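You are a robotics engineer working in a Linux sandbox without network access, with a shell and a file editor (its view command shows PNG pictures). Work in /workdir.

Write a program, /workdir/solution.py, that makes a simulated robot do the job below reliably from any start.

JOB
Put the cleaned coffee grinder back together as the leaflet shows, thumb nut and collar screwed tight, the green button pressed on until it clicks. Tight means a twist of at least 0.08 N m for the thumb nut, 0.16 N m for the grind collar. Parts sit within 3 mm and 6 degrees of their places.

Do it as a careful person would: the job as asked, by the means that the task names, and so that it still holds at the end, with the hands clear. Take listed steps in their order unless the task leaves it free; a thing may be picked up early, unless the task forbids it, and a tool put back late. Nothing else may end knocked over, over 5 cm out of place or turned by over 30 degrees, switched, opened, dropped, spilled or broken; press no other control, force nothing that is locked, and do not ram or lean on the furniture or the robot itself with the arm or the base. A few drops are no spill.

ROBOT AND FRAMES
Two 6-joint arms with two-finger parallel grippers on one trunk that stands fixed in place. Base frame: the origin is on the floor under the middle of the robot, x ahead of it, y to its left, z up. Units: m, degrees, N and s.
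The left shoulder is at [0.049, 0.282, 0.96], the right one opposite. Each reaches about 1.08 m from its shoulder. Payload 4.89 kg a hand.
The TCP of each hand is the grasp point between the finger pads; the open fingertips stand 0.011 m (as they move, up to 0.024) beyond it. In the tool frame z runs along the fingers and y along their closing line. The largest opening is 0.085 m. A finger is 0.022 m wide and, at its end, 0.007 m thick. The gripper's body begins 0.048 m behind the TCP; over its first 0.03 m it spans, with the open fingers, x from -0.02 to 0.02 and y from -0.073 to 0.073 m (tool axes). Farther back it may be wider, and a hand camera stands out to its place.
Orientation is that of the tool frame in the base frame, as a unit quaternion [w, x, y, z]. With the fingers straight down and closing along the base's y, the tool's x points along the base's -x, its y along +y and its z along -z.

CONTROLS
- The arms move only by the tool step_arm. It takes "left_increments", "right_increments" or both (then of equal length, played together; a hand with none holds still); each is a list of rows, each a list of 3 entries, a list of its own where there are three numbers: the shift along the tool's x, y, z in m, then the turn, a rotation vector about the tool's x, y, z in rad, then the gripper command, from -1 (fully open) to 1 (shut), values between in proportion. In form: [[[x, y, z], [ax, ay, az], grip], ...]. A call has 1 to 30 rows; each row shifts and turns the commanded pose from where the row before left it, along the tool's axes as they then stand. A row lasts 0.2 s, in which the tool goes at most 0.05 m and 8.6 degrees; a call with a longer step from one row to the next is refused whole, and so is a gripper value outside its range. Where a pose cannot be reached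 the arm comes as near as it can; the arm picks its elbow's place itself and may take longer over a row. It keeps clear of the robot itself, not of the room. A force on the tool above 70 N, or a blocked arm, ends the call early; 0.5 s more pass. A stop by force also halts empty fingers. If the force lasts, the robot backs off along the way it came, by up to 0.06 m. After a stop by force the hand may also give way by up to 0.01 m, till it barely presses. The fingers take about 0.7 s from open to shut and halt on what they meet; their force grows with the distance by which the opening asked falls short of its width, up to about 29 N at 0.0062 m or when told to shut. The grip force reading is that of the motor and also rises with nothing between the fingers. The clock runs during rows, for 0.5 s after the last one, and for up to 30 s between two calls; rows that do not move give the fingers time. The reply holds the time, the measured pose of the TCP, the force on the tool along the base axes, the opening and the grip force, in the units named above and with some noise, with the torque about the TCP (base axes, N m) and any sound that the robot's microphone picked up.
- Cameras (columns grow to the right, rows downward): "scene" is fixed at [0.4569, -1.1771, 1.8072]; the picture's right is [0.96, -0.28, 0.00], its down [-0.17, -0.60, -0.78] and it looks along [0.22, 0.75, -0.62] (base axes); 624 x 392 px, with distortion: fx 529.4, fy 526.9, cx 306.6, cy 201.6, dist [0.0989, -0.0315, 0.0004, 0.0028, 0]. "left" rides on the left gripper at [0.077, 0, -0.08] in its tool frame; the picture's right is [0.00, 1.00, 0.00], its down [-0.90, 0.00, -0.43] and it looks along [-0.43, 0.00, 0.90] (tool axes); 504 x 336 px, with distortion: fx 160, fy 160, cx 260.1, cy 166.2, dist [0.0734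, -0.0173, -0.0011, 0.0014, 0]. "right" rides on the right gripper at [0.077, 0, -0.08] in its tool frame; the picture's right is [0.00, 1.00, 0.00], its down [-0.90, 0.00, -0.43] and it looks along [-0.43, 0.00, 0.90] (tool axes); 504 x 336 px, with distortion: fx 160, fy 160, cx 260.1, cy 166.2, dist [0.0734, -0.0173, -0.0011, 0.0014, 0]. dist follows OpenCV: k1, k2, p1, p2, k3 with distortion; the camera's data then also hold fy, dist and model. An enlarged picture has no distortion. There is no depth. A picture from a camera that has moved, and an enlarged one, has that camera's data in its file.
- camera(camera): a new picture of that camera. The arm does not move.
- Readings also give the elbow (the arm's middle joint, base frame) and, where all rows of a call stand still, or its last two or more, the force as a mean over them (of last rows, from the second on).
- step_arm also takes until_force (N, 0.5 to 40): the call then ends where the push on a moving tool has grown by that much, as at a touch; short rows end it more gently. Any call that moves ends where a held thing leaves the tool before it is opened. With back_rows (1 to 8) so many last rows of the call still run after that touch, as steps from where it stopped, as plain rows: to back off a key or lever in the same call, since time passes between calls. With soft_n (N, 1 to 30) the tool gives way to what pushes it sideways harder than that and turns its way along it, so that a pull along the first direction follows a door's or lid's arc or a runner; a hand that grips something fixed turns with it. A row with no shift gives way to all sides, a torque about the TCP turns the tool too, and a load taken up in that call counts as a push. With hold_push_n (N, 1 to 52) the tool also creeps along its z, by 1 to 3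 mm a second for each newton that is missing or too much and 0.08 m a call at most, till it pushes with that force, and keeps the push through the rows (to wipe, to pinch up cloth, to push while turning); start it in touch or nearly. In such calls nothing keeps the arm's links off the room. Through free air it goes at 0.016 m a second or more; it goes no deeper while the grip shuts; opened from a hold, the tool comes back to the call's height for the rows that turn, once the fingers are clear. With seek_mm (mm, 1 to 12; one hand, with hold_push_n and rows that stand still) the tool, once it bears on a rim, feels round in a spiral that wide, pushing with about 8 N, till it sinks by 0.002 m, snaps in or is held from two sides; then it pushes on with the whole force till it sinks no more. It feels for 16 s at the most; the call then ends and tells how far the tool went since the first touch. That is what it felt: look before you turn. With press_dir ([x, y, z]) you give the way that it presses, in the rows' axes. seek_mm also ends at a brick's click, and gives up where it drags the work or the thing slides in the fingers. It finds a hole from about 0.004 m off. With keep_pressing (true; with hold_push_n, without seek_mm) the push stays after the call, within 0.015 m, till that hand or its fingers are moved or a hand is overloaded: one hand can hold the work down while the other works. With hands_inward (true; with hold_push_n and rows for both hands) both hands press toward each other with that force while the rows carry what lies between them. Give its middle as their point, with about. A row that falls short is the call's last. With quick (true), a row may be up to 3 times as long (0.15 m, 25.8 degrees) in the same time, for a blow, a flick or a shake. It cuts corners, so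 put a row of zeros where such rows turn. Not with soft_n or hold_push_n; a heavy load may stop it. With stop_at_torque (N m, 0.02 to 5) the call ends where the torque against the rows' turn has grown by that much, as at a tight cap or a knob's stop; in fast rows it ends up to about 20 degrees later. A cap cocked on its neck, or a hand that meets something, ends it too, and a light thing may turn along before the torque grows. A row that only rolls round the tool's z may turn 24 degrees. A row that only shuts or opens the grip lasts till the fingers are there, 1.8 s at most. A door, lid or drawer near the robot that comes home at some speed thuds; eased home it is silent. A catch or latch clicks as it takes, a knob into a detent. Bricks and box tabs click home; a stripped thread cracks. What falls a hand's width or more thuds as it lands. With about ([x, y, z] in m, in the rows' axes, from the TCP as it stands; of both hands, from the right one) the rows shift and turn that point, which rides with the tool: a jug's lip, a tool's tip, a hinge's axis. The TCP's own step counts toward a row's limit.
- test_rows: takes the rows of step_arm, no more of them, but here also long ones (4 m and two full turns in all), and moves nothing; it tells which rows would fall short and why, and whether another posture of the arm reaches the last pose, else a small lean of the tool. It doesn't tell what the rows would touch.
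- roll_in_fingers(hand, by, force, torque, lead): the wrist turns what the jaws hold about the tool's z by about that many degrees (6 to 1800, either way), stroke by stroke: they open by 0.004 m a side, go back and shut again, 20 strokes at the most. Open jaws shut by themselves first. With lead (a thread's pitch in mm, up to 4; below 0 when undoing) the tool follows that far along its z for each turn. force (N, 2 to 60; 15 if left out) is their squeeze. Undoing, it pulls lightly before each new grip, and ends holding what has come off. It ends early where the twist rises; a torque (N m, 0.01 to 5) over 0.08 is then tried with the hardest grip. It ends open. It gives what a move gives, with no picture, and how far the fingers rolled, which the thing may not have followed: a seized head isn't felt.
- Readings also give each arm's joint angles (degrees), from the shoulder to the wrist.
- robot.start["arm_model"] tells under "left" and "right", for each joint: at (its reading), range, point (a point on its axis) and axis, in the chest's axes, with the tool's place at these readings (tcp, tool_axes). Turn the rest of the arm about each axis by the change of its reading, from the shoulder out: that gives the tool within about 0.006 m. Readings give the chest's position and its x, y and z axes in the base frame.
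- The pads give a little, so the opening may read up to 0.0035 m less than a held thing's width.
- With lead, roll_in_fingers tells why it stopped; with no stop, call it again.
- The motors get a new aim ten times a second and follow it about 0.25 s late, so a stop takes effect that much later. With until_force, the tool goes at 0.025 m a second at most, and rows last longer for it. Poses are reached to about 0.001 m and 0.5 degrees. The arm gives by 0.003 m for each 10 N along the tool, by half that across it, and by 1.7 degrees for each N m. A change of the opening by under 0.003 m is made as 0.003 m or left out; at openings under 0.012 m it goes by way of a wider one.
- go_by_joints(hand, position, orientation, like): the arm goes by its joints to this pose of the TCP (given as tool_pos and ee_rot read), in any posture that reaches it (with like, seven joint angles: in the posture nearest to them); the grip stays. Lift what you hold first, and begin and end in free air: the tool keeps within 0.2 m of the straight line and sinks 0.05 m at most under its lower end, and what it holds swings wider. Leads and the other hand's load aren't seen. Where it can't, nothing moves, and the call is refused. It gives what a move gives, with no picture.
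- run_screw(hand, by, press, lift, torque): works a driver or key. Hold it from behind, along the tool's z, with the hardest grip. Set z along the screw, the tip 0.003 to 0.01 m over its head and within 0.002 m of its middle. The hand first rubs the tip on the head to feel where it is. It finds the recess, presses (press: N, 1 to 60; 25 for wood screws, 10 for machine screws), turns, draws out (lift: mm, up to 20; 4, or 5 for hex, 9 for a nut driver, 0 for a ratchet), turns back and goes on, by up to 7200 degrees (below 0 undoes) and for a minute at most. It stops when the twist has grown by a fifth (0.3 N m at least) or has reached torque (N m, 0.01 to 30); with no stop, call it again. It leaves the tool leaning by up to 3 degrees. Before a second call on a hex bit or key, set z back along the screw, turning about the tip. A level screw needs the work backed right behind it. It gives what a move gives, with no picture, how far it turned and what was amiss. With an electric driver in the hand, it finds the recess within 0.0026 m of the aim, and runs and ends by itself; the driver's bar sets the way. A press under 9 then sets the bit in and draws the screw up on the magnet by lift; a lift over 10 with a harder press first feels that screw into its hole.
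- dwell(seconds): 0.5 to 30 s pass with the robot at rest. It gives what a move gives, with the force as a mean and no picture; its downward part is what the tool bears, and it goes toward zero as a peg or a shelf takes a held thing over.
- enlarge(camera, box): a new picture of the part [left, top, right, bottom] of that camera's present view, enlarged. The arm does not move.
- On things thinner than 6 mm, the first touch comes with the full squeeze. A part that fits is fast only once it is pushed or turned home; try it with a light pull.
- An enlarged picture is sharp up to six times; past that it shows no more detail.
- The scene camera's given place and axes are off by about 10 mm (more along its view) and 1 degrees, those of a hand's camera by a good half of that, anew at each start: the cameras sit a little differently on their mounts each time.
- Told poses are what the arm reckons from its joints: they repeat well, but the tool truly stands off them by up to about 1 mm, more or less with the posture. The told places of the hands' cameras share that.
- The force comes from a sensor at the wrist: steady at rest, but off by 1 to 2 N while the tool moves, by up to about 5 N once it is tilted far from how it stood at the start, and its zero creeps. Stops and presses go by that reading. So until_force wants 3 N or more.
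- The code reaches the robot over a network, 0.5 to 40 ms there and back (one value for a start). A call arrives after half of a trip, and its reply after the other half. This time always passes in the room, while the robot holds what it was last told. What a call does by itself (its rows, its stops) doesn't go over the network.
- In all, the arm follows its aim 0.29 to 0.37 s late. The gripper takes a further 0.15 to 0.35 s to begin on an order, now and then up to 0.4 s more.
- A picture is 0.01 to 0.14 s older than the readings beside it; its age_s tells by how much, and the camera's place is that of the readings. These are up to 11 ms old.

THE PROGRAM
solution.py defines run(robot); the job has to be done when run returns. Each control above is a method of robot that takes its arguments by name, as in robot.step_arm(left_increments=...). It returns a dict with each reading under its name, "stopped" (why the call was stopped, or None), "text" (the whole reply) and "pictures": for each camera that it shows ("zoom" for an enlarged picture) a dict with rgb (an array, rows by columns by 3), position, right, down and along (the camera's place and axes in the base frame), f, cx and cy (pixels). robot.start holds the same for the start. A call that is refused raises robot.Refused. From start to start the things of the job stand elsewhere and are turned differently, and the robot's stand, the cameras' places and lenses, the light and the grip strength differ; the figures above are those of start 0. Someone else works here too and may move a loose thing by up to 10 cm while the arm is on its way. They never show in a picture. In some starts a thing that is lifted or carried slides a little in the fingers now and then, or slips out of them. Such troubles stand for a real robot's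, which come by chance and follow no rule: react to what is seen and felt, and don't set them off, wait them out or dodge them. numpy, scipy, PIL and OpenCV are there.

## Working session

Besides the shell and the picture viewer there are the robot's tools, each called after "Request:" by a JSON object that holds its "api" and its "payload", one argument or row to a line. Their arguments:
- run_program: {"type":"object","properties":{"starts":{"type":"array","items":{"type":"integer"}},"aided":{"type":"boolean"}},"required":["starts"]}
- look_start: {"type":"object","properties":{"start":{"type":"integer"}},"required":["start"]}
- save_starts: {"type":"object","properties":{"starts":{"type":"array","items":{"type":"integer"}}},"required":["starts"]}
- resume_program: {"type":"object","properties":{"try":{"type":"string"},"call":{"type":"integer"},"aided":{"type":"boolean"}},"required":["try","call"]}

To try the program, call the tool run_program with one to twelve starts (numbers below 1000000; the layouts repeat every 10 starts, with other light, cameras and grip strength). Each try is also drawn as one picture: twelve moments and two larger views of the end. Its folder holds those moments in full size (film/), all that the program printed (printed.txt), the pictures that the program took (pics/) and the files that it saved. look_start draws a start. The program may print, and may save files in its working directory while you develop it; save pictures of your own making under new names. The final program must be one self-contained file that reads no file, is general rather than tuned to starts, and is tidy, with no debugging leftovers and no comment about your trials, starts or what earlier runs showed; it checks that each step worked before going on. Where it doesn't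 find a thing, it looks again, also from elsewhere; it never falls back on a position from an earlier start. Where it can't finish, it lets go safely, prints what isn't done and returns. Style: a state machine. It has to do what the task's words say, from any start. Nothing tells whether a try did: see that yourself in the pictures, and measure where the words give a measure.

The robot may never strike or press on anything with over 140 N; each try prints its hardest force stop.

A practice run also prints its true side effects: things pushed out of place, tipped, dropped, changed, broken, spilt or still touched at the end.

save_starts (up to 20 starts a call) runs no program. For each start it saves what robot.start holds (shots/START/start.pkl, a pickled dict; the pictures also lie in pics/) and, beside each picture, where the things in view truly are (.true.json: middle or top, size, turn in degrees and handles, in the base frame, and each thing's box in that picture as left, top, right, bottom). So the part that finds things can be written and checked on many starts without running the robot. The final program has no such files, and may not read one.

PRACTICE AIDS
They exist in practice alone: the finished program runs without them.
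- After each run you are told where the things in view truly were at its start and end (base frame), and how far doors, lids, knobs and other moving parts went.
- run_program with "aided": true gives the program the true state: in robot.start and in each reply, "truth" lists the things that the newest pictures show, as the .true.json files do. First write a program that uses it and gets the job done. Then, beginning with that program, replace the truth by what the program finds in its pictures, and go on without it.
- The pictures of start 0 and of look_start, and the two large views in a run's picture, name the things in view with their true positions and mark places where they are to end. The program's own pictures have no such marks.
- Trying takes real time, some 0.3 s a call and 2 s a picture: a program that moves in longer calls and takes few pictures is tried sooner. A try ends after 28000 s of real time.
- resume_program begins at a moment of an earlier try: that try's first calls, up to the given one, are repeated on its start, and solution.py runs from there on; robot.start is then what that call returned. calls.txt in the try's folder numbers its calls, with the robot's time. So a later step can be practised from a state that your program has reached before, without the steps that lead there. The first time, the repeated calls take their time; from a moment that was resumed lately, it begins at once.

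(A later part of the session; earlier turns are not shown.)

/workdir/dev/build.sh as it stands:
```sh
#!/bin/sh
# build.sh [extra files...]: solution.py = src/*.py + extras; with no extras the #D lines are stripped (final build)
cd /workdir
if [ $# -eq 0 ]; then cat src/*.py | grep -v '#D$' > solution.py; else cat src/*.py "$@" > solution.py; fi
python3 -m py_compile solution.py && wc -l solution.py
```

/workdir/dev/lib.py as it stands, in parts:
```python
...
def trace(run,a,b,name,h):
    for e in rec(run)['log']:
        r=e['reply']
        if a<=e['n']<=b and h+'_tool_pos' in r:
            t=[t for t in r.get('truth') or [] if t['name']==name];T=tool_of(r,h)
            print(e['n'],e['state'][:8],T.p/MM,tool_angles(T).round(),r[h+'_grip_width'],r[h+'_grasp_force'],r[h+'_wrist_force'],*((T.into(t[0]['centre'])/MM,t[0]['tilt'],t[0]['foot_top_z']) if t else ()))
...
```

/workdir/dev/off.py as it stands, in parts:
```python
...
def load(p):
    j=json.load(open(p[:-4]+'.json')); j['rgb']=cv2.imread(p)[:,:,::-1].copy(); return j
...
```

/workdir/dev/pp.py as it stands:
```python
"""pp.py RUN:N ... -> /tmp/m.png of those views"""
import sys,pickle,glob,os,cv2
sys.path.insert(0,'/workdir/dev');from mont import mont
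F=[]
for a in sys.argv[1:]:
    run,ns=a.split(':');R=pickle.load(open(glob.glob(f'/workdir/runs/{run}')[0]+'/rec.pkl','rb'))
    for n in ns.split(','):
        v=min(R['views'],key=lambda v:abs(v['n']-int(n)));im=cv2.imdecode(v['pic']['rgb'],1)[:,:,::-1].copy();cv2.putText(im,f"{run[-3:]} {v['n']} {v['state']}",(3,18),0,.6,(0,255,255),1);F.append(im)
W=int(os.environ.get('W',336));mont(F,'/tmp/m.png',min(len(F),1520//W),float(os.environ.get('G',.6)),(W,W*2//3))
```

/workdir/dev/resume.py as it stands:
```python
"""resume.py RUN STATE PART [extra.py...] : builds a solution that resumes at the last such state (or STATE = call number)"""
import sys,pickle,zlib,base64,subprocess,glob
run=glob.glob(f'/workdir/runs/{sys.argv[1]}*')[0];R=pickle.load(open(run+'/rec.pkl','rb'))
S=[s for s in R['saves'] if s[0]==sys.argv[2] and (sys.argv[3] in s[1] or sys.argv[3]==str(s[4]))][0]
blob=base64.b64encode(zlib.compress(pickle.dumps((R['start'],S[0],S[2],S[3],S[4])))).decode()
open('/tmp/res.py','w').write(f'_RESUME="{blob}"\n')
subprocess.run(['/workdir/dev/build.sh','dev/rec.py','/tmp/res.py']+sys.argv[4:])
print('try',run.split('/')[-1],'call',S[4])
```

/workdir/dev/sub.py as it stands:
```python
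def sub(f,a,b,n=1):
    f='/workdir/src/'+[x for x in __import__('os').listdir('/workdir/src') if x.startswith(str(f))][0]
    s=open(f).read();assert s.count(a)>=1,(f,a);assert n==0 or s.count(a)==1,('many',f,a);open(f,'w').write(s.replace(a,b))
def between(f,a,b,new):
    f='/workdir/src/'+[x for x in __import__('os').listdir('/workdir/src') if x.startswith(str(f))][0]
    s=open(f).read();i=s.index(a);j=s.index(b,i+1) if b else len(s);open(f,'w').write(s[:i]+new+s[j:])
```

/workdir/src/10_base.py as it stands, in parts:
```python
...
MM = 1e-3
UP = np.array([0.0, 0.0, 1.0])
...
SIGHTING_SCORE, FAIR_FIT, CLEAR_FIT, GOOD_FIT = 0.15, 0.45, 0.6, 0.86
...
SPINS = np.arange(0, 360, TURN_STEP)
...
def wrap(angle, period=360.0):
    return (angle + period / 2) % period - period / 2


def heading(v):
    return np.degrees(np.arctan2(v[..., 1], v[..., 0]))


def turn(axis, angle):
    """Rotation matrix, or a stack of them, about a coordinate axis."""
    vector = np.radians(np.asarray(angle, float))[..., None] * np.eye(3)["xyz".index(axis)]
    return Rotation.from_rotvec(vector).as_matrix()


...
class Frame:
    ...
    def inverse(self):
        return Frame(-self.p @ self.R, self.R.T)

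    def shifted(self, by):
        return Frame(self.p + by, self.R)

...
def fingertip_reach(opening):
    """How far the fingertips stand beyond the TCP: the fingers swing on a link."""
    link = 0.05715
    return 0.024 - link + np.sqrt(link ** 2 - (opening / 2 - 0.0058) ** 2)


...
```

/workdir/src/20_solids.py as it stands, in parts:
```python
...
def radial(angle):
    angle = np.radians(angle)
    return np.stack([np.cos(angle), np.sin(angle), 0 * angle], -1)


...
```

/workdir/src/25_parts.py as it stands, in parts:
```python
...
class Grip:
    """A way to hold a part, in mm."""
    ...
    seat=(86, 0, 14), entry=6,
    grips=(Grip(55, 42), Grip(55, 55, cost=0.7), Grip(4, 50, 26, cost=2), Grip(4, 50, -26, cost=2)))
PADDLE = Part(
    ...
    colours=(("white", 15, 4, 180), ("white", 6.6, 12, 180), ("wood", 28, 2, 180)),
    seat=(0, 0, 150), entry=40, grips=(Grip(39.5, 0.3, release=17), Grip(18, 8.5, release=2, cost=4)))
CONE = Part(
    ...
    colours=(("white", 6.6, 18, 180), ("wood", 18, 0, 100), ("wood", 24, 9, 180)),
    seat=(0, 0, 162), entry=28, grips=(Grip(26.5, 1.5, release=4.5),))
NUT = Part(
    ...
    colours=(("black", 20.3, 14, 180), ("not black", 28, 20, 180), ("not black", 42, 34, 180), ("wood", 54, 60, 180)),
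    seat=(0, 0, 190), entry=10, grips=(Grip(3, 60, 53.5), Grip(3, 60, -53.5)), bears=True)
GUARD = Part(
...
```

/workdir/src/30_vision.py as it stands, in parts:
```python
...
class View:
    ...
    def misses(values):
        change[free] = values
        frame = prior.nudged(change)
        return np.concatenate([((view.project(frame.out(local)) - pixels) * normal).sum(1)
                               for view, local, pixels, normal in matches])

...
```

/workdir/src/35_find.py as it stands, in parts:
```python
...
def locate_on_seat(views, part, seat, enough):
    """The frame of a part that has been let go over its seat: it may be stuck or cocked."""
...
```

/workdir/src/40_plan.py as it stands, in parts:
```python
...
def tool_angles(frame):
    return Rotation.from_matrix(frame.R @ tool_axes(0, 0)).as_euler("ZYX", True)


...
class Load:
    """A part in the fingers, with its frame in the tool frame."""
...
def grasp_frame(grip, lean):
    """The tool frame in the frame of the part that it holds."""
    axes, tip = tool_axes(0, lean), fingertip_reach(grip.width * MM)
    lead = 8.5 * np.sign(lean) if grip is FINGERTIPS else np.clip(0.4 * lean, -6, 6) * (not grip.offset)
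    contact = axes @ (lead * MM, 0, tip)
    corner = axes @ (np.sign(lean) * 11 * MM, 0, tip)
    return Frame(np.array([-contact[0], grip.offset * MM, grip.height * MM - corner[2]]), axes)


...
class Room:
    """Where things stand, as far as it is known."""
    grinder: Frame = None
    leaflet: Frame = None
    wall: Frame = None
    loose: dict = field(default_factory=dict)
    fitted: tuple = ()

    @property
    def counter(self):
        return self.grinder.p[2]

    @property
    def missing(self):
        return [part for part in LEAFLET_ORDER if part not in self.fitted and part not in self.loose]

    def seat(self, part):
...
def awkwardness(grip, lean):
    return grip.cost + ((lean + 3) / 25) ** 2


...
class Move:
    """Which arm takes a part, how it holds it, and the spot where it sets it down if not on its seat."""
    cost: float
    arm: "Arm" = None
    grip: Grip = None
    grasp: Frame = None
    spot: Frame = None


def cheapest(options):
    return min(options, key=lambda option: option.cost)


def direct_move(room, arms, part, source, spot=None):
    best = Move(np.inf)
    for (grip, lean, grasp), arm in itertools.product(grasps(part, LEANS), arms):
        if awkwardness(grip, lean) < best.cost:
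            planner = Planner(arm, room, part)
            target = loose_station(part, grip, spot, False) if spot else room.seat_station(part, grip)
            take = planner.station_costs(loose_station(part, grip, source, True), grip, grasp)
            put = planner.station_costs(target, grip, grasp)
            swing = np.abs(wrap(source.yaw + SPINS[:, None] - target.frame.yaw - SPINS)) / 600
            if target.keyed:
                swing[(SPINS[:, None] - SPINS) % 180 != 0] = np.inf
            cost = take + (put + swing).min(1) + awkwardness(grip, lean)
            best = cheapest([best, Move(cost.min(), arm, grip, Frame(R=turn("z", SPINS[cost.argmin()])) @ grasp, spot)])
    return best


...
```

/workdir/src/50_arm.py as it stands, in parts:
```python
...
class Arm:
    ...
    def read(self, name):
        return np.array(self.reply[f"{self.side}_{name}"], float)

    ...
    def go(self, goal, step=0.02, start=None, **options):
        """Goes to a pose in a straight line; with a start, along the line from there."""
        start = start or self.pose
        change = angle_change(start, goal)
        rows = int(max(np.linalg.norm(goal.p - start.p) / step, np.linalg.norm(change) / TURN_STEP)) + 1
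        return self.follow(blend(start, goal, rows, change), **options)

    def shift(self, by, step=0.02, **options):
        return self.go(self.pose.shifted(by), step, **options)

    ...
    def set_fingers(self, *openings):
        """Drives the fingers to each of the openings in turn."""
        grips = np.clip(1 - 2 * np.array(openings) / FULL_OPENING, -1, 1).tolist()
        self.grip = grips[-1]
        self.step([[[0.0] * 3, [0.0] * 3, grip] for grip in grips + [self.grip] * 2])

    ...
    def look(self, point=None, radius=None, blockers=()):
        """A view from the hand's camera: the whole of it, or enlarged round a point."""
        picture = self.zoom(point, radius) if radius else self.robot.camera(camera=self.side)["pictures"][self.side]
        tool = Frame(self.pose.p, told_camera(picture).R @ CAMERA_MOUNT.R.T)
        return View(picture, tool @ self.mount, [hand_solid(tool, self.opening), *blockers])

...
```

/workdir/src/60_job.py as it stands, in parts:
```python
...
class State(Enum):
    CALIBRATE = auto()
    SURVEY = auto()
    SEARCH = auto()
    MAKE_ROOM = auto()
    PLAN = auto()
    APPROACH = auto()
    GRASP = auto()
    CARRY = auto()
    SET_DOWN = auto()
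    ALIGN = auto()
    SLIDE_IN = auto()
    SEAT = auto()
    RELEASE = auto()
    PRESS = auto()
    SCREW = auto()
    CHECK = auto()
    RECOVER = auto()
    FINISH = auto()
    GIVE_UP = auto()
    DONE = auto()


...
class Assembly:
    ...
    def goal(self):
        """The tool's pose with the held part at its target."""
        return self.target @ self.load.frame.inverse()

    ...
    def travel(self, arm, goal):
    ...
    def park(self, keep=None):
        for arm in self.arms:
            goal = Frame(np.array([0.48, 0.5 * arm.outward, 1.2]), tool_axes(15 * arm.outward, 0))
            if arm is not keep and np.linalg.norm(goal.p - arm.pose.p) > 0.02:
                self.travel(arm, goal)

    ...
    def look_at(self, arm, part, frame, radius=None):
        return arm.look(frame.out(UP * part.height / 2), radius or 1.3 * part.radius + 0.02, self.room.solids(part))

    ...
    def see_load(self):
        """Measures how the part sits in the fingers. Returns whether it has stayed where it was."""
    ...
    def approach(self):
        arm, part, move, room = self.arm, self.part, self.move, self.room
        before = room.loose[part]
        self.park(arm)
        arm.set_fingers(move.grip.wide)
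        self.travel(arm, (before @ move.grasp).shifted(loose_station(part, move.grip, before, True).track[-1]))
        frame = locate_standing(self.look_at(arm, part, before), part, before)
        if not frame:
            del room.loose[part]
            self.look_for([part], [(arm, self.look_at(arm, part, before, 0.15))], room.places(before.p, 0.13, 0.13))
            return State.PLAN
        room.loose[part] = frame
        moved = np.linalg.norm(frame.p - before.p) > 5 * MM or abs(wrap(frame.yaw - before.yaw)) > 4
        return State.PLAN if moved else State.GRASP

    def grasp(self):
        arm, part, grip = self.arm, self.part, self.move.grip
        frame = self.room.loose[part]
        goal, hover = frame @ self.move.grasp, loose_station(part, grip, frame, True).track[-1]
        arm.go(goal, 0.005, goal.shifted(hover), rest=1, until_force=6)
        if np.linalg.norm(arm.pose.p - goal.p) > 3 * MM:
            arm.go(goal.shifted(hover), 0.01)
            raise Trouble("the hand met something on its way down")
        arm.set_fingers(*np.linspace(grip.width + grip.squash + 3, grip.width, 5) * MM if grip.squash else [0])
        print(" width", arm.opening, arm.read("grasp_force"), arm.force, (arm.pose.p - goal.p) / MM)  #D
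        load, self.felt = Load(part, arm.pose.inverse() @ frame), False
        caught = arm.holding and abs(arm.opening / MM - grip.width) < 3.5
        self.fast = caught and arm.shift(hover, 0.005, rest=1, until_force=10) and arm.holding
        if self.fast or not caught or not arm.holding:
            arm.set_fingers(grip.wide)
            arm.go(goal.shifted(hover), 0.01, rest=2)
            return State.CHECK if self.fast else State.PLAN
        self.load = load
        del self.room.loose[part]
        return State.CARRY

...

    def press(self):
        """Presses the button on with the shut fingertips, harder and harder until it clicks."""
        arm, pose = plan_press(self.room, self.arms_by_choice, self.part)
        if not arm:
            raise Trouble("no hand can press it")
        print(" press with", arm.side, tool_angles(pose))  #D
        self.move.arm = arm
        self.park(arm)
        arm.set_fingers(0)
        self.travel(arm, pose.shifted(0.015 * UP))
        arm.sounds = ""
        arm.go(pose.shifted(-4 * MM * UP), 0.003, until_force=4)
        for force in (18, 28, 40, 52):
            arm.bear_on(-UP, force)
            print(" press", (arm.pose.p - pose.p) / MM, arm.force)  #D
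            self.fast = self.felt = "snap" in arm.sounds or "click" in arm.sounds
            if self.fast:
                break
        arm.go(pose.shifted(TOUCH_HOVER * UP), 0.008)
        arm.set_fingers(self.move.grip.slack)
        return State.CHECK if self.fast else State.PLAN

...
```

Request:
{"api": "run_program", "payload": {
  "starts": [30,31,32,38],
  "aided": true
}}

```text
start 30: the program ran to its end; ended at 746 s after 361 calls; force stops 0; side effects: none; picture: runs/024_start30/film.png
truly, at the start (base frame, m): grinder body middle [0.762, -0.008, 0.917], turned 81.0 degrees; paddle wheel middle [0.906, 0.119, 0.828], turned 94.0 degrees; cone burr middle [0.662, 0.183, 0.831], turned -159.0 degrees; ring burr middle [0.879, 0.443, 0.835], turned 49.0 degrees; gasket middle [0.847, 0.344, 0.827], turned -137.0 degrees; bean hopper middle [0.751, -0.294, 0.864], turned 88.0 degrees; finger guard middle [0.908, 0.214, 0.849], turned 73.0 degrees; hopper lid middle [0.81, -0.542, 0.836], turned -64.0 degrees; grounds cup middle [0.968, 0.05, 0.857], turned -6.0 degrees; thumb nut middle [0.837, -0.399, 0.829], turned 148.0 degrees; grind collar middle [0.7, 0.387, 0.847], turned -159.0 degrees; start button middle [0.758, 0.159, 0.829], turned 58.0 degrees
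truly, at the end (base frame, m): grinder body middle [0.762, -0.008, 0.917], turned 81.0 degrees; paddle wheel middle [0.723, -0.002, 0.978], turned 95.0 degrees; cone burr middle [0.723, -0.001, 0.993], turned -164.0 degrees; ring burr middle [0.723, -0.001, 0.993], turned 79.0 degrees; gasket middle [0.722, -0.001, 1.006], turned -140.0 degrees; bean hopper middle [0.723, -0.002, 1.054], turned 87.0 degrees; finger guard middle [0.723, -0.003, 1.046], turned 71.0 degrees; hopper lid middle [0.722, -0.002, 1.104], turned -20.0 degrees; grounds cup middle [0.806, -0.014, 0.871], turned 58.0 degrees; thumb nut middle [0.723, -0.002, 1.009], turned 145.0 degrees; grind collar middle [0.723, -0.002, 0.997], turned -161.0 degrees; start button middle [0.851, 0.031, 0.844], turned 57.0 degrees
truly, parts that move: top plan drawer slides from 0 (shut) to 306 (open) mm: 0 at the start, 0 to 0 on the way, 0 at the end; top workshop drawer slides from 0 (shut) to 306 (open) mm: 0 at the start, 0 to 0 on the way, 0 at the end; third plan drawer slides from 0 (shut) to 306 (open) mm: 0 at the start, 0 to 0 on the way, 0 at the end; third workshop drawer slides from 0 (shut) to 306 (open) mm: 0 at the start, 0 to 0 on the way, 0 at the end; top guest drawer slides from 0 (shut) to 306 (open) mm: 0 at the start, 0 to 0 on the way, 0 at the end; third guest drawer slides from 0 (shut) to 306 (open) mm: 0 at the start, 0 to 0 on the way, 0 at the end; top service drawer slides from 0 (shut) to 264 (open) mm: 0 at the start, 0 to 0 on the way, 0 at the end; top spare drawer slides from 0 (shut) to 306 (open) mm: 0 at the start, 0 to 0 on the way, 0 at the end
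last finish:hopper lid calls 361 time 745.9 cpu 48

start 31: the program ran to its end; ended at 673 s after 369 calls; force stops 0; side effects: none; picture: runs/024_start31/film.png
truly, at the start (base frame, m): grinder body middle [0.789, -0.059, 0.917], turned -92.0 degrees; paddle wheel middle [0.82, 0.122, 0.828], turned -105.0 degrees; cone burr middle [0.684, 0.214, 0.831], turned 55.0 degrees; ring burr middle [0.744, 0.42, 0.835], turned 85.0 degrees; gasket middle [0.901, 0.197, 0.827], turned -33.0 degrees; bean hopper middle [0.731, -0.256, 0.864], turned 176.0 degrees; finger guard middle [0.996, 0.195, 0.849], turned 63.0 degrees; hopper lid middle [0.705, -0.476, 0.836], turned 166.0 degrees; grounds cup middle [0.964, 0.103, 0.857], turned -73.0 degrees; thumb nut middle [0.765, -0.368, 0.829], turned 34.0 degrees; grind collar middle [0.77, 0.286, 0.847], turned -44.0 degrees; start button middle [0.863, 0.32, 0.829], turned -4.0 degrees
truly, at the end (base frame, m): grinder body middle [0.789, -0.059, 0.917], turned -92.0 degrees; paddle wheel middle [0.829, -0.061, 0.978], turned -108.0 degrees; cone burr middle [0.829, -0.061, 0.993], turned 56.0 degrees; ring burr middle [0.829, -0.061, 0.993], turned 89.0 degrees; gasket middle [0.829, -0.06, 1.006], turned -36.0 degrees; bean hopper middle [0.731, -0.256, 0.864], turned 176.0 degrees; finger guard middle [0.996, 0.195, 0.849], turned 63.0 degrees; hopper lid middle [0.705, -0.476, 0.836], turned 166.0 degrees; grounds cup middle [0.744, -0.057, 0.871], turned -75.0 degrees; thumb nut middle [0.829, -0.06, 1.009], turned 31.0 degrees; grind collar middle [0.77, 0.286, 0.847], turned -44.0 degrees; start button middle [0.706, -0.107, 0.844], turned -6.0 degrees
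truly, parts that move: top workshop drawer slides from 0 (shut) to 306 (open) mm: 0 at the start, 0 to 0 on the way, 0 at the end; top plan drawer slides from 0 (shut) to 306 (open) mm: 0 at the start, 0 to 0 on the way, 0 at the end; third workshop drawer slides from 0 (shut) to 306 (open) mm: 0 at the start, 0 to 0 on the way, 0 at the end; top guest drawer slides from 0 (shut) to 306 (open) mm: 0 at the start, 0 to 0 on the way, 0 at the end; third plan drawer slides from 0 (shut) to 306 (open) mm: 0 at the start, 0 to 0 on the way, 0 at the end; third guest drawer slides from 0 (shut) to 306 (open) mm: 0 at the start, 0 to 0 on the way, 0 at the end
last finish:gasket calls 369 time 673.3 cpu 56

start 32: the program ran to its end; ended at 238 s after 139 calls; force stops 0; side effects: none; picture: runs/024_start32/film.png
truly, at the start (base frame, m): grinder body middle [0.82, -0.048, 0.917], turned -95.0 degrees; paddle wheel middle [0.73, 0.1, 0.828], turned 35.0 degrees; cone burr middle [0.805, 0.068, 0.831], turned -111.0 degrees; ring burr middle [0.876, 0.087, 0.835], turned -9.0 degrees; gasket middle [0.994, 0.011, 0.827], turned -77.0 degrees; bean hopper middle [0.711, -0.205, 0.864], turned -74.0 degrees; finger guard middle [0.746, 0.324, 0.849], turned -161.0 degrees; hopper lid middle [0.642, -0.528, 0.836], turned 164.0 degrees; grounds cup middle [1.001, 0.223, 0.857], turned -166.0 degrees; thumb nut middle [0.753, -0.358, 0.829], turned 104.0 degrees; grind collar middle [0.825, 0.235, 0.847], turned 112.0 degrees; start button middle [0.901, 0.177, 0.829], turned 84.0 degrees; leaflet middle [0.888, -0.402, 0.955], turned -100.0 degrees
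truly, at the end (base frame, m): grinder body middle [0.82, -0.048, 0.917], turned -95.0 degrees; paddle wheel middle [0.719, 0.113, 0.828], turned 38.0 degrees; cone burr middle [0.805, 0.068, 0.831], turned -111.0 degrees; ring burr middle [0.876, 0.087, 0.835], turned -9.0 degrees; gasket middle [0.994, 0.011, 0.827], turned -77.0 degrees; bean hopper middle [0.711, -0.205, 0.864], turned -74.0 degrees; finger guard middle [0.746, 0.324, 0.849], turned -161.0 degrees; hopper lid middle [0.642, -0.528, 0.836], turned 164.0 degrees; grounds cup middle [0.775, -0.045, 0.871], turned -174.0 degrees; thumb nut middle [0.753, -0.358, 0.829], turned 104.0 degrees; grind collar middle [0.825, 0.235, 0.847], turned 112.0 degrees; start button middle [0.735, -0.093, 0.844], turned 87.0 degrees
truly, parts that move: top workshop drawer slides from 0 (shut) to 306 (open) mm: 0 at the start, 0 to 0 on the way, 0 at the end; top plan drawer slides from 0 (shut) to 306 (open) mm: 0 at the start, 0 to 0 on the way, 0 at the end; third workshop drawer slides from 0 (shut) to 306 (open) mm: 0 at the start, 0 to 0 on the way, 0 at the end; third plan drawer slides from 0 (shut) to 306 (open) mm: 0 at the start, 0 to 0 on the way, 0 at the end; top guest drawer slides from 0 (shut) to 306 (open) mm: 0 at the start, 0 to 0 on the way, 0 at the end
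last finish:paddle wheel calls 139 time 238.0 cpu 33

start 38: the program ran to its end; ended at 237 s after 137 calls; force stops 0; side effects: none; picture: runs/024_start38/film.png
truly, at the start (base frame, m): grinder body middle [0.809, 0.144, 0.917], turned 96.0 degrees; paddle wheel middle [0.74, 0.367, 0.828], turned 87.0 degrees; cone burr middle [0.718, 0.494, 0.831], turned -156.0 degrees; ring burr middle [0.859, 0.337, 0.835], turned 136.0 degrees; gasket middle [0.809, 0.595, 0.827], turned 151.0 degrees; bean hopper middle [0.765, -0.041, 0.864], turned -73.0 degrees; finger guard middle [0.756, 0.274, 0.849], turned -124.0 degrees; hopper lid middle [0.752, -0.259, 0.836], turned 72.0 degrees; grounds cup middle [1.018, 0.26, 0.857], turned 5.0 degrees; thumb nut middle [0.775, -0.144, 0.829], turned -30.0 degrees; grind collar middle [0.803, 0.48, 0.847], turned -19.0 degrees; start button middle [0.952, 0.391, 0.829], turned -126.0 degrees; leaflet middle [0.991, -0.188, 0.955], turned -86.0 degrees
truly, at the end (base frame, m): grinder body middle [0.809, 0.144, 0.917], turned 96.0 degrees; paddle wheel middle [0.74, 0.367, 0.828], turned 87.0 degrees; cone burr middle [0.718, 0.494, 0.831], turned -156.0 degrees; ring burr middle [0.859, 0.337, 0.835], turned 136.0 degrees; gasket middle [0.809, 0.595, 0.827], turned 151.0 degrees; bean hopper middle [0.765, -0.041, 0.864], turned -73.0 degrees; finger guard middle [0.756, 0.274, 0.849], turned -124.0 degrees; hopper lid middle [0.752, -0.259, 0.836], turned 72.0 degrees; grounds cup middle [0.991, 0.275, 0.857], turned -40.0 degrees; thumb nut middle [0.775, -0.144, 0.829], turned -30.0 degrees; grind collar middle [0.803, 0.48, 0.847], turned -19.0 degrees; start button middle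 [0.884, 0.204, 0.844], turned -164.0 degrees
truly, parts that move: top workshop drawer slides from 0 (shut) to 306 (open) mm: 0 at the start, 0 to 0 on the way, 0 at the end; top plan drawer slides from 0 (shut) to 306 (open) mm: 0 at the start, 0 to 0 on the way, 0 at the end; third workshop drawer slides from 0 (shut) to 306 (open) mm: 0 at the start, 0 to 0 on the way, 0 at the end; third plan drawer slides from 0 (shut) to 306 (open) mm: 0 at the start, 0 to 0 on the way, 0 at the end
last finish:grounds cup calls 137 time 237.3 cpu 74
```

```bash
cd /workdir; cat > dev/lg <<'E'
#!/bin/sh
# lg RUNDIR FROMREGEX [N]: compact log from the first match
sed -n "/$2/,\$p" /workdir/runs/$1/log.txt | grep -v -e 'turned' -e '^ seen' -e 'stop: row.*touch$' -e '^grinder \[' -e '^missing \[\]' | sed 's/np.float64//g; s/  */ /g' | cut -c1-190 | head -${3:-40}
E
chmod +x dev/lg; dev/lg 024_start31 '==== gasket' 34; echo; dev/lg 024_start32 '==== paddle' 24; echo; dev/lg 024_start38 '==== grounds' 30
```

```text
[229] plan ==== gasket left [135. 20. 0.] 37 0.47 None
[229] approach seen gasket [-0.69 -0.33] 0.91
[233] grasp width 0.0377 1.0 [0.06 0.55 0.53] [-0.26 -0.03 0.93]
[236] carry [237] align grinder [-0.38 -0.15 0.59] -0.05 0.76
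 in hand [-0.39 0.18 3.23] 0.0 0.9
[240] carry [241] align grinder [ 0.06 0.13 -0.28] -0.15 0.7
 in hand [-0.12 0.02 0.1 ] 0.0 0.91
[245] seat down [0.11 0.13 7.86] [0.1 0.4 0.2]
[246] release [248] check sits [ 0.69 -0.67 3.06] 7.3 0.97 False
 sits [ 0.67 -0.59 3.23] 7.5 0.97 False
 truth xy [ 1.02 -1.36] z [177. 196.] tilt 7 yaw 55 body [0.789, -0.059] -92.0
[252] plan ==== gasket right [-136.4 8.94 7.54] 37 0.08 None
[252] approach seen gasket [ 0.62 -0.7 ] 0.94
[256] grasp width 0.0488 29.1 [-0.9 -0.21 0.36] [ 0.19 -0.15 -0.01]
[260] plan ==== gasket right [-136.4 8.94 7.54] 37 0.08 None
[260] approach seen gasket [ 0.38 -0.33] 0.93
[263] grasp width 0.0488 29.7 [-0.28 1.15 0.55] [-0.09 0.07 -0.11]
[267] plan ==== gasket right [-136.4 8.94 7.54] 37 0.08 None
[267] approach seen gasket [-0.01 -0.01] 0.92
[270] grasp width 0.0488 29.2 [-1.18 0.53 0.83] [ 0.12 0.08 -0.01]
[274] plan ==== gasket right [-136.4 8.94 7.54] 37 0.08 None
[274] approach seen gasket [ 0.04 -0.34] 0.91
[277] grasp width 0.0492 28.5 [0.02 0.37 0.41] [ 0.47 -0.28 0.29]
[281] plan ==== gasket right [-136.4 8.94 7.54] 37 0.08 None
[281] approach seen gasket [1.55 1.09] 0.5
[285] plan [285] search seen hopper lid [ 0.59 -0.15] 0.81
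missing ['gasket']
[303] search seen gasket [-1.43 0.79] 0.36
missing ['gasket']
[315] search missing ['gasket']
[325] search seen gasket [ 7.93 10.36] 0.27
missing ['gasket']
[336] plan [336] search missing ['gasket']
[346] plan [346] search seen gasket [ 4.38 -2.89] 0.28

[73] plan ==== paddle wheel right [157.5 20. 0. ] 39.5 0.47 None
[73] approach seen paddle wheel [-0.09 1.04] 0.87
[78] grasp width 0.0172 33.0 [-1.33 -0.69 5.21] [0.67 0.96 4.72]
[82] plan ==== paddle wheel right [157.5 20. 0. ] 39.5 0.47 None
[82] approach seen paddle wheel [-0.59 1.54] 0.87
[85] grasp width 0.0172 32.9 [-1.75 -1.95 5.58] [-0.25 0.42 4.52]
[89] plan ==== paddle wheel right [157.5 20. 0. ] 39.5 0.47 None
[89] approach seen paddle wheel [-1.62 0.87] 0.86
[92] grasp width 0.0172 32.9 [-0.35 -0.93 6.67] [0.68 1.24 4.42]
[96] plan ==== paddle wheel right [157.5 20. 0. ] 39.5 0.47 None
[96] approach seen paddle wheel [-0.74 1.84] 0.9
[99] grasp width 0.0172 32.7 [-1.28 -1.18 6.04] [-0.98 1.1 4.32]
[103] plan ==== paddle wheel right [157.5 20. 0. ] 39.5 0.47 None
[103] approach seen paddle wheel [-1.84 1.72] 0.88
[106] grasp [108] stop: row 3 (right hand): the held thing left the tool
 width 0.0172 33.4 [-1.59 -1.55 5.45] [-0.04 0.59 4.22]
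[110] plan ==== paddle wheel right [157.5 20. 0. ] 39.5 0.47 None
[110] approach seen paddle wheel [-1.39 1.1 ] 0.88
[113] grasp width 0.0172 30.9 [-0.68 -1.04 5.53] [-0.35 1.08 4.62]
[117] plan ==== paddle wheel right [157.5 20. 0. ] 39.5 0.47 None
[117] approach seen paddle wheel [-1.43 1.76] 0.9
[120] grasp width 0.0172 32.6 [-2.27 -1.21 6.34] [-0.33 1.32 4.32]
[124] plan ==== paddle wheel right [157.5 20. 0. ] 39.5 0.47 None
[124] approach seen paddle wheel [-1.99 1.88] 0.87

[54] plan ==== grounds cup left [150. 40. 0.] 4 4.95 None
[54] approach seen grounds cup [-0.92 -0.64] 0.72
[57] grasp width 0.0084 33.2 [1.26 0.84 1.26] [-0.33 0.23 0.61]
[61] plan ==== grounds cup left [150. 40. 0.] 4 4.95 None
[61] approach seen grounds cup [-6.15 2.96] 0.64
[64] plan ==== grounds cup left [142.5 40. -0. ] 4 4.94 None
[64] approach seen grounds cup [ 0.12 -0.04] 0.64
[67] grasp width 0.008 33.0 [1.57 0.87 0.95] [-0.95 0.33 0.71]
[71] plan ==== grounds cup left [142.5 40. -0. ] 4 4.94 None
[71] approach seen grounds cup [-6.56 3.57] 0.61
[74] plan ==== grounds cup left [135. 40. 0.] 4 4.93 None
[74] approach seen grounds cup [0.24 0.23] 0.69
grounds cup: the hand met something on its way down
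[79] recover [79] survey grinder scores [(0.68), (0.61), (0.51), (0.4)] 0.67 [ 20. -20. 0.]
[87] search seen hopper lid [0.21 0.15] 0.87
[105] plan ==== grounds cup left [-157.5 30. 0. ] 4 4.95 None
[105] approach seen grounds cup [-0.45 -0.85] 0.77
[109] grasp width 0.0076 32.3 [-0.22 -0.15 0.94] [ 0.17 0.44 -0.04]
[113] plan ==== grounds cup left [-157.5 30. 0. ] 4 4.95 None
[113] approach seen grounds cup [-3.44 -0.59] 0.76
[116] grasp width 0.0076 33.1 [-0.1 -0.53 1.21] [0.11 0.62 0.66]
[120] plan ==== grounds cup left [157.5 30. 0. ] 4 4.88 None
[120] approach seen grounds cup [-3.67 1.2 ] 0.62
[125] grasp width 0.0076 32.6 [1.2 0.55 0.59] [ 0.08 -0.21 0.06]
[129] plan ==== grounds cup left [135. 30. 0.] 4 4.85 None
[129] approach seen grounds cup [-3.77 2.43] 0.75
[132] grasp width 0.0076 33.0 [1.49 1.11 0.53] [-0.18 -0.17 0.36]
[136] plan ==== grounds cup left [135. 30. 0.] 4 4.84 None
[136] give_up [136] finish Not done: still to be fitted are grounds cup, paddle wheel, cone burr, thumb nut, ring burr, gasket, grind collar, bean hopper, finger guard, hopper lid.
```

```bash
cd /workdir/dev; python3 - <<'E'
from sub import *
sub(25,"Grip(4, 50, 26, cost=2), Grip(4, 50, -26, cost=2)","Grip(6, 50, 25, cost=2), Grip(6, 50, -25, cost=2)")
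sub(25,"Grip(3, 60, 53.5), Grip(3, 60, -53.5)","Grip(4, 62, 53), Grip(4, 62, -53)")
sub(25,"Grip(26.5, 1.5, release=4.5)","Grip(26.5, 0.3, release=6)")
sub(25,"Grip(39.5, 0.3, release=17)","Grip(41, 0.3, release=17)")
sub(40,"    return Frame(np.array([-contact[0], grip.offset * MM,","    slant = 0.01 * np.tan(np.radians(lean)) * bool(grip.offset)\n    return Frame(np.array([slant - contact[0], grip.offset * MM,")
sub(40,"    fitted: tuple = ()\n","    fitted: tuple = ()\n    misses: Counter = field(default_factory=Counter)  # how often each grip has failed at each lean\n")
sub(40,"    spot: Frame = None\n","    spot: Frame = None\n    lean: float = 0\n")
sub(40,"""+ awkwardness(grip, lean)
            best = cheapest([best, Move(cost.min(), arm, grip, Frame(R=turn("z", SPINS[cost.argmin()])) @ grasp, spot)])""","""+ awkwardness(grip, lean) + room.misses[grip, lean]
            spun = Frame(R=turn("z", SPINS[cost.argmin()])) @ grasp
            best = cheapest([best, Move(cost.min(), arm, grip, spun, spot, lean)])""")
between(60,"        arm.set_fingers(*np.linspace","        self.load = load\n",'''        if grip.height < 1 and frame.p[2] < self.room.counter + 3 * MM:
            arm.shift(-4 * MM * UP, 0.8 * MM, until_force=3)
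            print(" counter", (arm.pose.p - goal.p) / MM, arm.force)  #D
            arm.shift((fingertip_reach(grip.width * MM) - fingertip_reach(grip.wide)) * UP)
        arm.set_fingers(*np.linspace(grip.width + grip.squash + 3, grip.width, 5) * MM if grip.squash else [0])
        print(" width", arm.opening, arm.read("grasp_force"), arm.force, (arm.pose.p - goal.p) / MM)  #D
        load, self.felt = Load(part, arm.pose.inverse() @ frame), False
        caught = arm.holding and arm.opening < grip.slack - 4 * MM
        self.fast = caught and arm.shift(hover, 0.005, rest=1, until_force=10) and arm.holding
        if self.fast or not caught or not arm.holding:
            self.room.misses[grip, self.move.lean] += 1
            arm.set_fingers(grip.wide)
            arm.go(goal.shifted(hover), 0.01, rest=2)
            return State.CHECK if self.fast else State.PLAN
''')
sub(60,'''        if not frame:
            del room.loose[part]
''','''        if not frame and np.linalg.norm(before.p - room.seat(part).p) < 0.04:
            return State.CHECK
        if not frame:
            del room.loose[part]
''')
E
cat > /tmp/g.py <<'E'
def _HOOK(job):
    arm, part, room = job.arm, job.part, job.room
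    seat = room.seat(part)
    def st():
        t = job.robot.truth['gasket']; r = job.robot.truth['ring burr']
        return f"[w{arm.opening/MM:.1f} f{arm.read('grasp_force')} {(np.array(t['centre']) - r['centre']) / MM - (0, 0, 13)} t{t['tilt']}]"
    def cocked():
        t = job.robot.truth['gasket']; return t['tilt'] > 2 or t['centre'][2] > 1.008
    arm.look()
    yaw0 = tool_angles(arm.pose)[0]
    rng = np.random.default_rng(1)
    for k in range(12):
        off = radial(rng.uniform(0, 360)) * (0, 1.5, 0.8)[k % 3] * MM
        arm.go(job.goal.shifted(.022 * UP + off), .004, rest=1)
        arm.go(job.goal.shifted(.0075 * UP + off), .002, until_force=5); s = st()
        arm.set_fingers(job.move.grip.slack); s += st()
        arm.shift(.025 * UP, .008, rest=1)
        for n in range(3):
            if not cocked(): break
            frame, q = locate_on_seat([job.look_at(arm, part, seat)], part, seat, GOOD_FIT)
            yaw = yaw0 - 45 + wrap(heading(frame.R[:, 2]) + 90 - yaw0 + 45, 180)
            pose = Frame(seat.p, turn('z', yaw)) @ grasp_frame(Grip(49, 1), 10)
            arm.go(pose.shifted(.03 * UP), rest=1); arm.go(pose, .004, until_force=5)
            arm.set_fingers(.052, .048); s += f' nudge {frame.tilt:.0f} {wrap(heading(frame.p - seat.p) - heading(frame.R[:, 2])):.0f}' + st()
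            arm.set_fingers(.059); s += st()
            arm.shift(.03 * UP, .008, rest=1)
        pose = Frame(seat.p, turn('z', yaw0)) @ grasp_frame(Grip(49, 0), (20, 0)[k % 2])
        arm.go(pose.shifted(.03 * UP), rest=1); arm.go(pose, .004, until_force=5)
        arm.set_fingers(.052, .048, .044); arm.shift(.007 * UP, .001); s += ' take' + st()
        arm.set_fingers(.0405, .037); arm.shift(.025 * UP, .004, rest=1); s += st()
        print(k, off[:2] / MM, s)
        if not arm.holding: break
        job.load.frame = pose.inverse() @ seat; job.target = seat
        job.see_load()
E
python3 resume.py 024_start31 seat gasket /tmp/g.py
```

```text
1937 solution.py
try 024_start31 call 245
```

Request:
{"api": "resume_program", "payload": {
  "try": "024_start31",
  "call": 245,
  "aided": true
}}

```text
start 31: the program ran to its end; ended at 566 s after 29 calls; force stops 0; side effects: none; picture: runs/025_start31/film.png
truly, at the start (base frame, m): grinder body middle [0.789, -0.059, 0.917], turned -92.0 degrees; paddle wheel middle [0.82, 0.122, 0.828], turned -105.0 degrees; cone burr middle [0.684, 0.214, 0.831], turned 55.0 degrees; ring burr middle [0.744, 0.42, 0.835], turned 85.0 degrees; gasket middle [0.901, 0.197, 0.827], turned -33.0 degrees; bean hopper middle [0.731, -0.256, 0.864], turned 176.0 degrees; finger guard middle [0.996, 0.195, 0.849], turned 63.0 degrees; hopper lid middle [0.705, -0.476, 0.836], turned 166.0 degrees; grounds cup middle [0.964, 0.103, 0.857], turned -73.0 degrees; thumb nut middle [0.765, -0.368, 0.829], turned 34.0 degrees; grind collar middle [0.77, 0.286, 0.847], turned -44.0 degrees; start button middle [0.863, 0.32, 0.829], turned -4.0 degrees
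truly, at the end (base frame, m): grinder body middle [0.789, -0.059, 0.917], turned -92.0 degrees; paddle wheel middle [0.829, -0.061, 0.978], turned -108.0 degrees; cone burr middle [0.829, -0.061, 0.993], turned 56.0 degrees; ring burr middle [0.828, -0.06, 0.993], turned 89.0 degrees; gasket middle [0.827, -0.059, 1.009], turned -36.0 degrees; bean hopper middle [0.731, -0.256, 0.864], turned 176.0 degrees; finger guard middle [0.996, 0.195, 0.849], turned 63.0 degrees; hopper lid middle [0.705, -0.476, 0.836], turned 166.0 degrees; grounds cup middle [0.744, -0.057, 0.871], turned -75.0 degrees; thumb nut middle [0.829, -0.06, 1.009], turned 31.0 degrees; grind collar middle [0.77, 0.286, 0.847], turned -44.0 degrees; start button middle [0.706, -0.107, 0.844], turned -6.0 degrees; top plan drawer middle [0.743, -0.017, 0.693], slid to 0.0 (shut 0.0, open 0.306); leaflet middle [0.9, -0.412, 0.955], turned -94.0 degrees
truly, parts that move: top workshop drawer slides from 0 (shut) to 306 (open) mm: 0 at the start, 0 to 0 on the way, 0 at the end; top plan drawer slides from 0 (shut) to 306 (open) mm: 0 at the start, 0 to 0 on the way, 0 at the end; third workshop drawer slides from 0 (shut) to 306 (open) mm: 0 at the start, 0 to 0 on the way, 0 at the end; top guest drawer slides from 0 (shut) to 306 (open) mm: 0 at the start, 0 to 0 on the way, 0 at the end; third plan drawer slides from 0 (shut) to 306 (open) mm: 0 at the start, 0 to 0 on the way, 0 at the end; third guest drawer slides from 0 (shut) to 306 (open) mm: 0 at the start, 0 to 0 on the way, 0 at the end
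last  calls 274 time 566.0 cpu 3
```

```bash
cd /workdir; cat runs/025*/log.txt | sed 's/  */ /g'
```

```text
0 [-0. -0.] [w46.2 f23.4 [0. 0. 7.] t5][w58.8 f0.1 [-1. 1. 3.] t8] nudge 8 5[w48.1 f0.1 [-1. 1. 3.] t8][w58.8 f0.1 [-1. 1. 3.] t8] nudge 8 12[w48.1 f0.1 [-1. 1. 3.] t8][w58.8 f0.1 [-1. 1. 3.] t8] nudge 8 12[w48.1 f0.2 [-1. 1. 3.] t8][w58.8 f0.0 [-1. 1. 3.] t8] take[w44.0 f0.0 [-1. 1. 3.] t8][w36.6 f0.0 [-1. 1. 3.] t8]
```

```bash
cd /workdir; dev/py <<'E'
trace('025',246,274,'gasket','left')
E
W=504 python3 dev/pp.py 024_start31:243,249,251 025_start31:246,251,257
```

```text
247  [ 826.3  -57.9 1052.2] [132.  20.   0.] 0.0377 2.4 [0.3, 0.1, 0.4] [-6.28  0.1  24.55] 0 [1.021, 1.033]
248  [ 826.4  -57.8 1038.1] [133.  20.  -0.] 0.0462 23.4 [0.4, -0.2, 0.2] [-6.05  0.41 24.51] 5 [1.005, 1.021]
249  [ 826.4  -57.8 1038. ] [133.  20.  -0.] 0.0588 0.1 [0.3, 0.0, 0.2] [-8.71  0.49 27.69] 8 [0.999, 1.019]
250  [ 826.4  -57.8 1062.9] [133.  20.  -0.] 0.0588 0.0 [0.4, 0.1, -0.7] [-17.24   0.59  51.08] 8 [0.999, 1.019]
252  [ 824.6  -57.3 1060. ] [107.  13.  -0.] 0.0588 0.0 [-0.5, -0.1, 0.2] [-9.01 -1.4  50.26] 8 [0.999, 1.019]
253  [ 823.3  -56.5 1058.6] [106.  12.  -1.] 0.0588 0.1 [-0.3, 0.3, -0.1] [-7.39 -2.32 49.2 ] 8 [0.999, 1.019]
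254  [ 824.3  -56.9 1059. ] [106.  13.  -1.] 0.0481 0.1 [-0.3, 0.0, 0.2] [-8.27 -1.34 49.41] 8 [0.999, 1.019]
255  [ 823.7  -56.5 1059. ] [106.  13.  -1.] 0.0588 0.1 [0.0, 0.0, -0.2] [-7.66 -1.87 49.55] 8 [0.999, 1.019]
256  [ 822.6  -55.8 1065.8] [106.  13.  -1.] 0.0588 0.0 [-0.3, 0.0, -0.5] [-8.37 -2.51 56.39] 8 [0.999, 1.019]
258  [ 821.9  -55.5 1064.7] [104.  12.  -1.] 0.0588 0.1 [-0.2, -0.5, -0.2] [-7.43 -3.04 55.46] 8 [0.999, 1.019]
259  [ 820.8  -54.9 1064.2] [103.  12.  -1.] 0.0588 0.2 [-0.2, -0.4, -0.3] [-6.32 -3.76 55.21] 8 [0.999, 1.019]
260  [ 820.9  -54.8 1064.1] [103.  12.  -1.] 0.0481 0.1 [-0.1, -0.2, -0.9] [-6.22 -3.65 55.13] 8 [0.999, 1.019]
261  [ 820.9  -54.8 1064.1] [103.  12.  -1.] 0.0588 0.1 [-0.2, -0.2, -0.6] [-6.22 -3.65 55.13] 8 [0.999, 1.019]
262  [ 819.8  -54.  1069.8] [103.  12.  -2.] 0.0592 0.0 [-0.3, -0.1, -0.5] [-6.51 -4.32 60.93] 8 [0.999, 1.019]
264  [ 819.   -53.4 1069.9] [102.  12.  -2.] 0.0588 0.1 [0.5, 0.0, -0.8] [-5.98 -5.07 61.18] 8 [0.999, 1.019]
265  [ 818.1  -53.1 1068.2] [100.  12.  -2.] 0.0588 0.0 [-0.1, -0.2, -0.1] [-4.84 -5.75 59.68] 8 [0.999, 1.019]
266  [ 818.2  -53.1 1068.1] [100.  12.  -2.] 0.0481 0.2 [0.0, -0.3, 0.0] [-4.84 -5.66 59.58] 8 [0.999, 1.019]
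267  [ 818.2  -53.1 1068.1] [100.  12.  -2.] 0.0588 0.0 [0.1, -0.1, 0.0] [-4.84 -5.66 59.58] 8 [0.999, 1.019]
268  [ 816.5  -52.1 1075.2] [100.  12.  -2.] 0.0588 0.1 [0.1, 0.1, -0.9] [-5.22 -6.93 66.82] 8 [0.999, 1.019]
269  [ 815.7  -51.6 1073.3] [100.  11.  -2.] 0.0588 0.1 [-0.1, 0.1, 0.0] [-3.4  -7.6  65.17] 8 [0.999, 1.019]
270  [ 814.1  -51.  1068.4] [103.   9.  -2.] 0.0588 0.0 [-0.3, 0.1, 0.4] [ 0.79 -8.54 60.71] 8 [0.999, 1.019]
271  [ 814.1  -51.  1068.3] [103.   9.  -2.] 0.044 0.1 [-0.4, 0.2, 0.3] [ 0.8  -8.54 60.61] 8 [0.999, 1.019]
272  [ 812.2  -50.8 1074.3] [103.   9.  -2.] 0.044 0.0 [-0.1, 0.0, -0.2] [ 0.42 -9.93 66.72] 8 [0.999, 1.019]
273  [ 812.2  -50.7 1074.4] [103.   9.  -2.] 0.0366 0.0 [0.2, -0.1, -0.3] [ 0.5  -9.9  66.83] 8 [0.999, 1.019]
274  [ 811.6  -50.2 1078.1] [103.  10.  -2.] 0.0366 0.0 [0.1, 0.3, -0.6] [  0.39 -10.13  70.62] 8 [0.999, 1.019]
```

View /tmp/m.png

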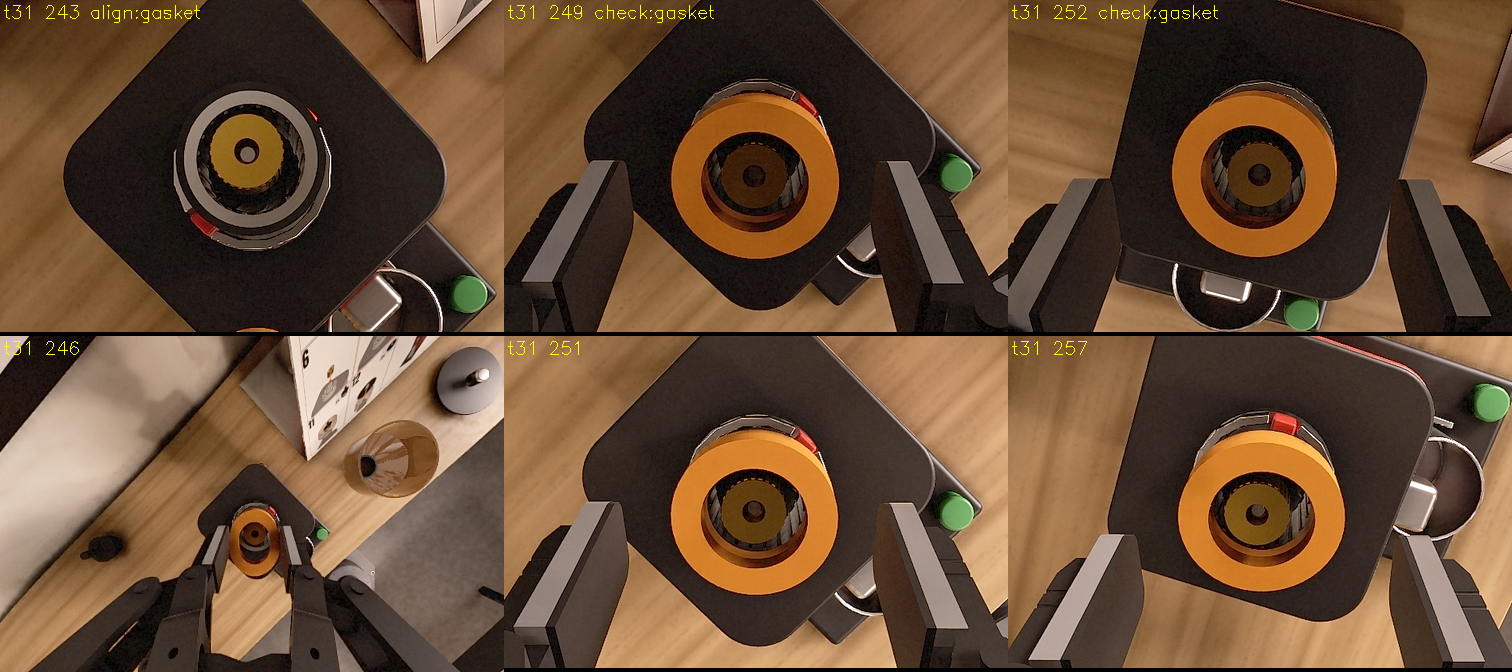

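```bash
cd /workdir/dev; python3 - <<'E'
from sub import *
sub(60,"    PRESS = auto()\n    SCREW = auto()\n    CHECK = auto()\n","    CHECK = auto()\n    NUDGE = auto()\n    PRESS = auto()\n    SCREW = auto()\n")
sub(60,"        if not frame and np.linalg.norm(before.p - room.seat(part).p) < 0.04:","        on_grinder = np.linalg.norm(before.p - room.seat(part).p) < 0.04\n        if not frame and on_grinder:")
sub(60,"        return State.PLAN if moved else State.GRASP","        return State.PLAN if moved else State.NUDGE if on_grinder and move.grip.squash else State.GRASP")
sub(60,'''    def press(self):''','''    def nudge(self):
        """Eases a soft part that lies cocked on its seat into place, without lifting it."""
        arm, part, move = self.arm, self.part, self.move
        frame = self.room.loose[part]
        goal = Frame(self.room.seat(part).p, turn("z", frame.yaw)) @ move.grasp
        arm.go(frame @ move.grasp, 0.005, until_force=6)
        arm.set_fingers(2 * part.radius + 3 * MM, 2 * part.radius - 3 * MM)
        print(" nudge", arm.opening, arm.read("grasp_force"), end="")  #D
        arm.go(goal.shifted(MM * UP), 0.5 * MM, until_force=5)
        print("", arm.opening, arm.read("grasp_force"), (arm.pose.p - goal.p) / MM, arm.force)  #D
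        arm.set_fingers(move.grip.slack)
        arm.shift(0.025 * UP, 0.008, rest=2)
        return State.CHECK

    def press(self):''')
E
cat > /tmp/g.py <<'E'
def _HOOK(job):
    part, room = job.part, job.room
    seat = room.seat(part); fitted = room.fitted
    def st():
        t = job.robot.truth['gasket']; r = job.robot.truth['ring burr']; arm = job.arm
        return f"[w{arm.opening/MM:.1f} f{arm.read('grasp_force')} {(np.array(t['centre']) - r['centre']) / MM - (0, 0, 13)} t{t['tilt']}]"
    def settle(state):
        for _ in range(20):
            state = getattr(job, state.name.lower())()
            if part in room.fitted: break
        room.fitted = fitted; room.loose[part] = seat
    job.arm.look()
    for k in range(13):
        arm = job.arm; mode = k % 3
        arm.go(job.goal.shifted(.024 * UP), .004, rest=1); arm.go(job.goal.shifted(.0165 * UP), .003); s = st()
        if mode == 1: arm.set_fingers(.041); s += st()
        if mode < 2: arm.go(job.goal.shifted(.0075 * UP), .002, until_force=5); s += st()
        arm.set_fingers(job.move.grip.slack); s += st()
        print('\n### mode', mode, s)
        settle(State.RELEASE)
        job.move = direct_move(room, job.arms[1:], part, seat); arm = job.arm
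        job.park(arm); pose = seat @ job.move.grasp
        arm.set_fingers(.06); job.travel(arm, pose.shifted(.03 * UP)); arm.go(pose.shifted(-MM * UP), .004, until_force=5)
        arm.set_fingers(.052, .048, .044); arm.shift(.007 * UP, .001); s = ' take' + st()
        arm.set_fingers(.0405); arm.shift(.011 * UP, .001); s += st(); arm.set_fingers(.037); arm.shift(.01 * UP, .004, rest=1); print(s + st())
        if not arm.holding:
            print('lost'); job.load = Load(part, pose.inverse() @ seat); job.target = seat; continue
        job.load = Load(part, pose.inverse() @ seat); job.target = seat; del room.loose[part]
        job.see_load()
E
python3 resume.py 024_start31 seat gasket /tmp/g.py
```

```text
1948 solution.py
try 024_start31 call 245
```

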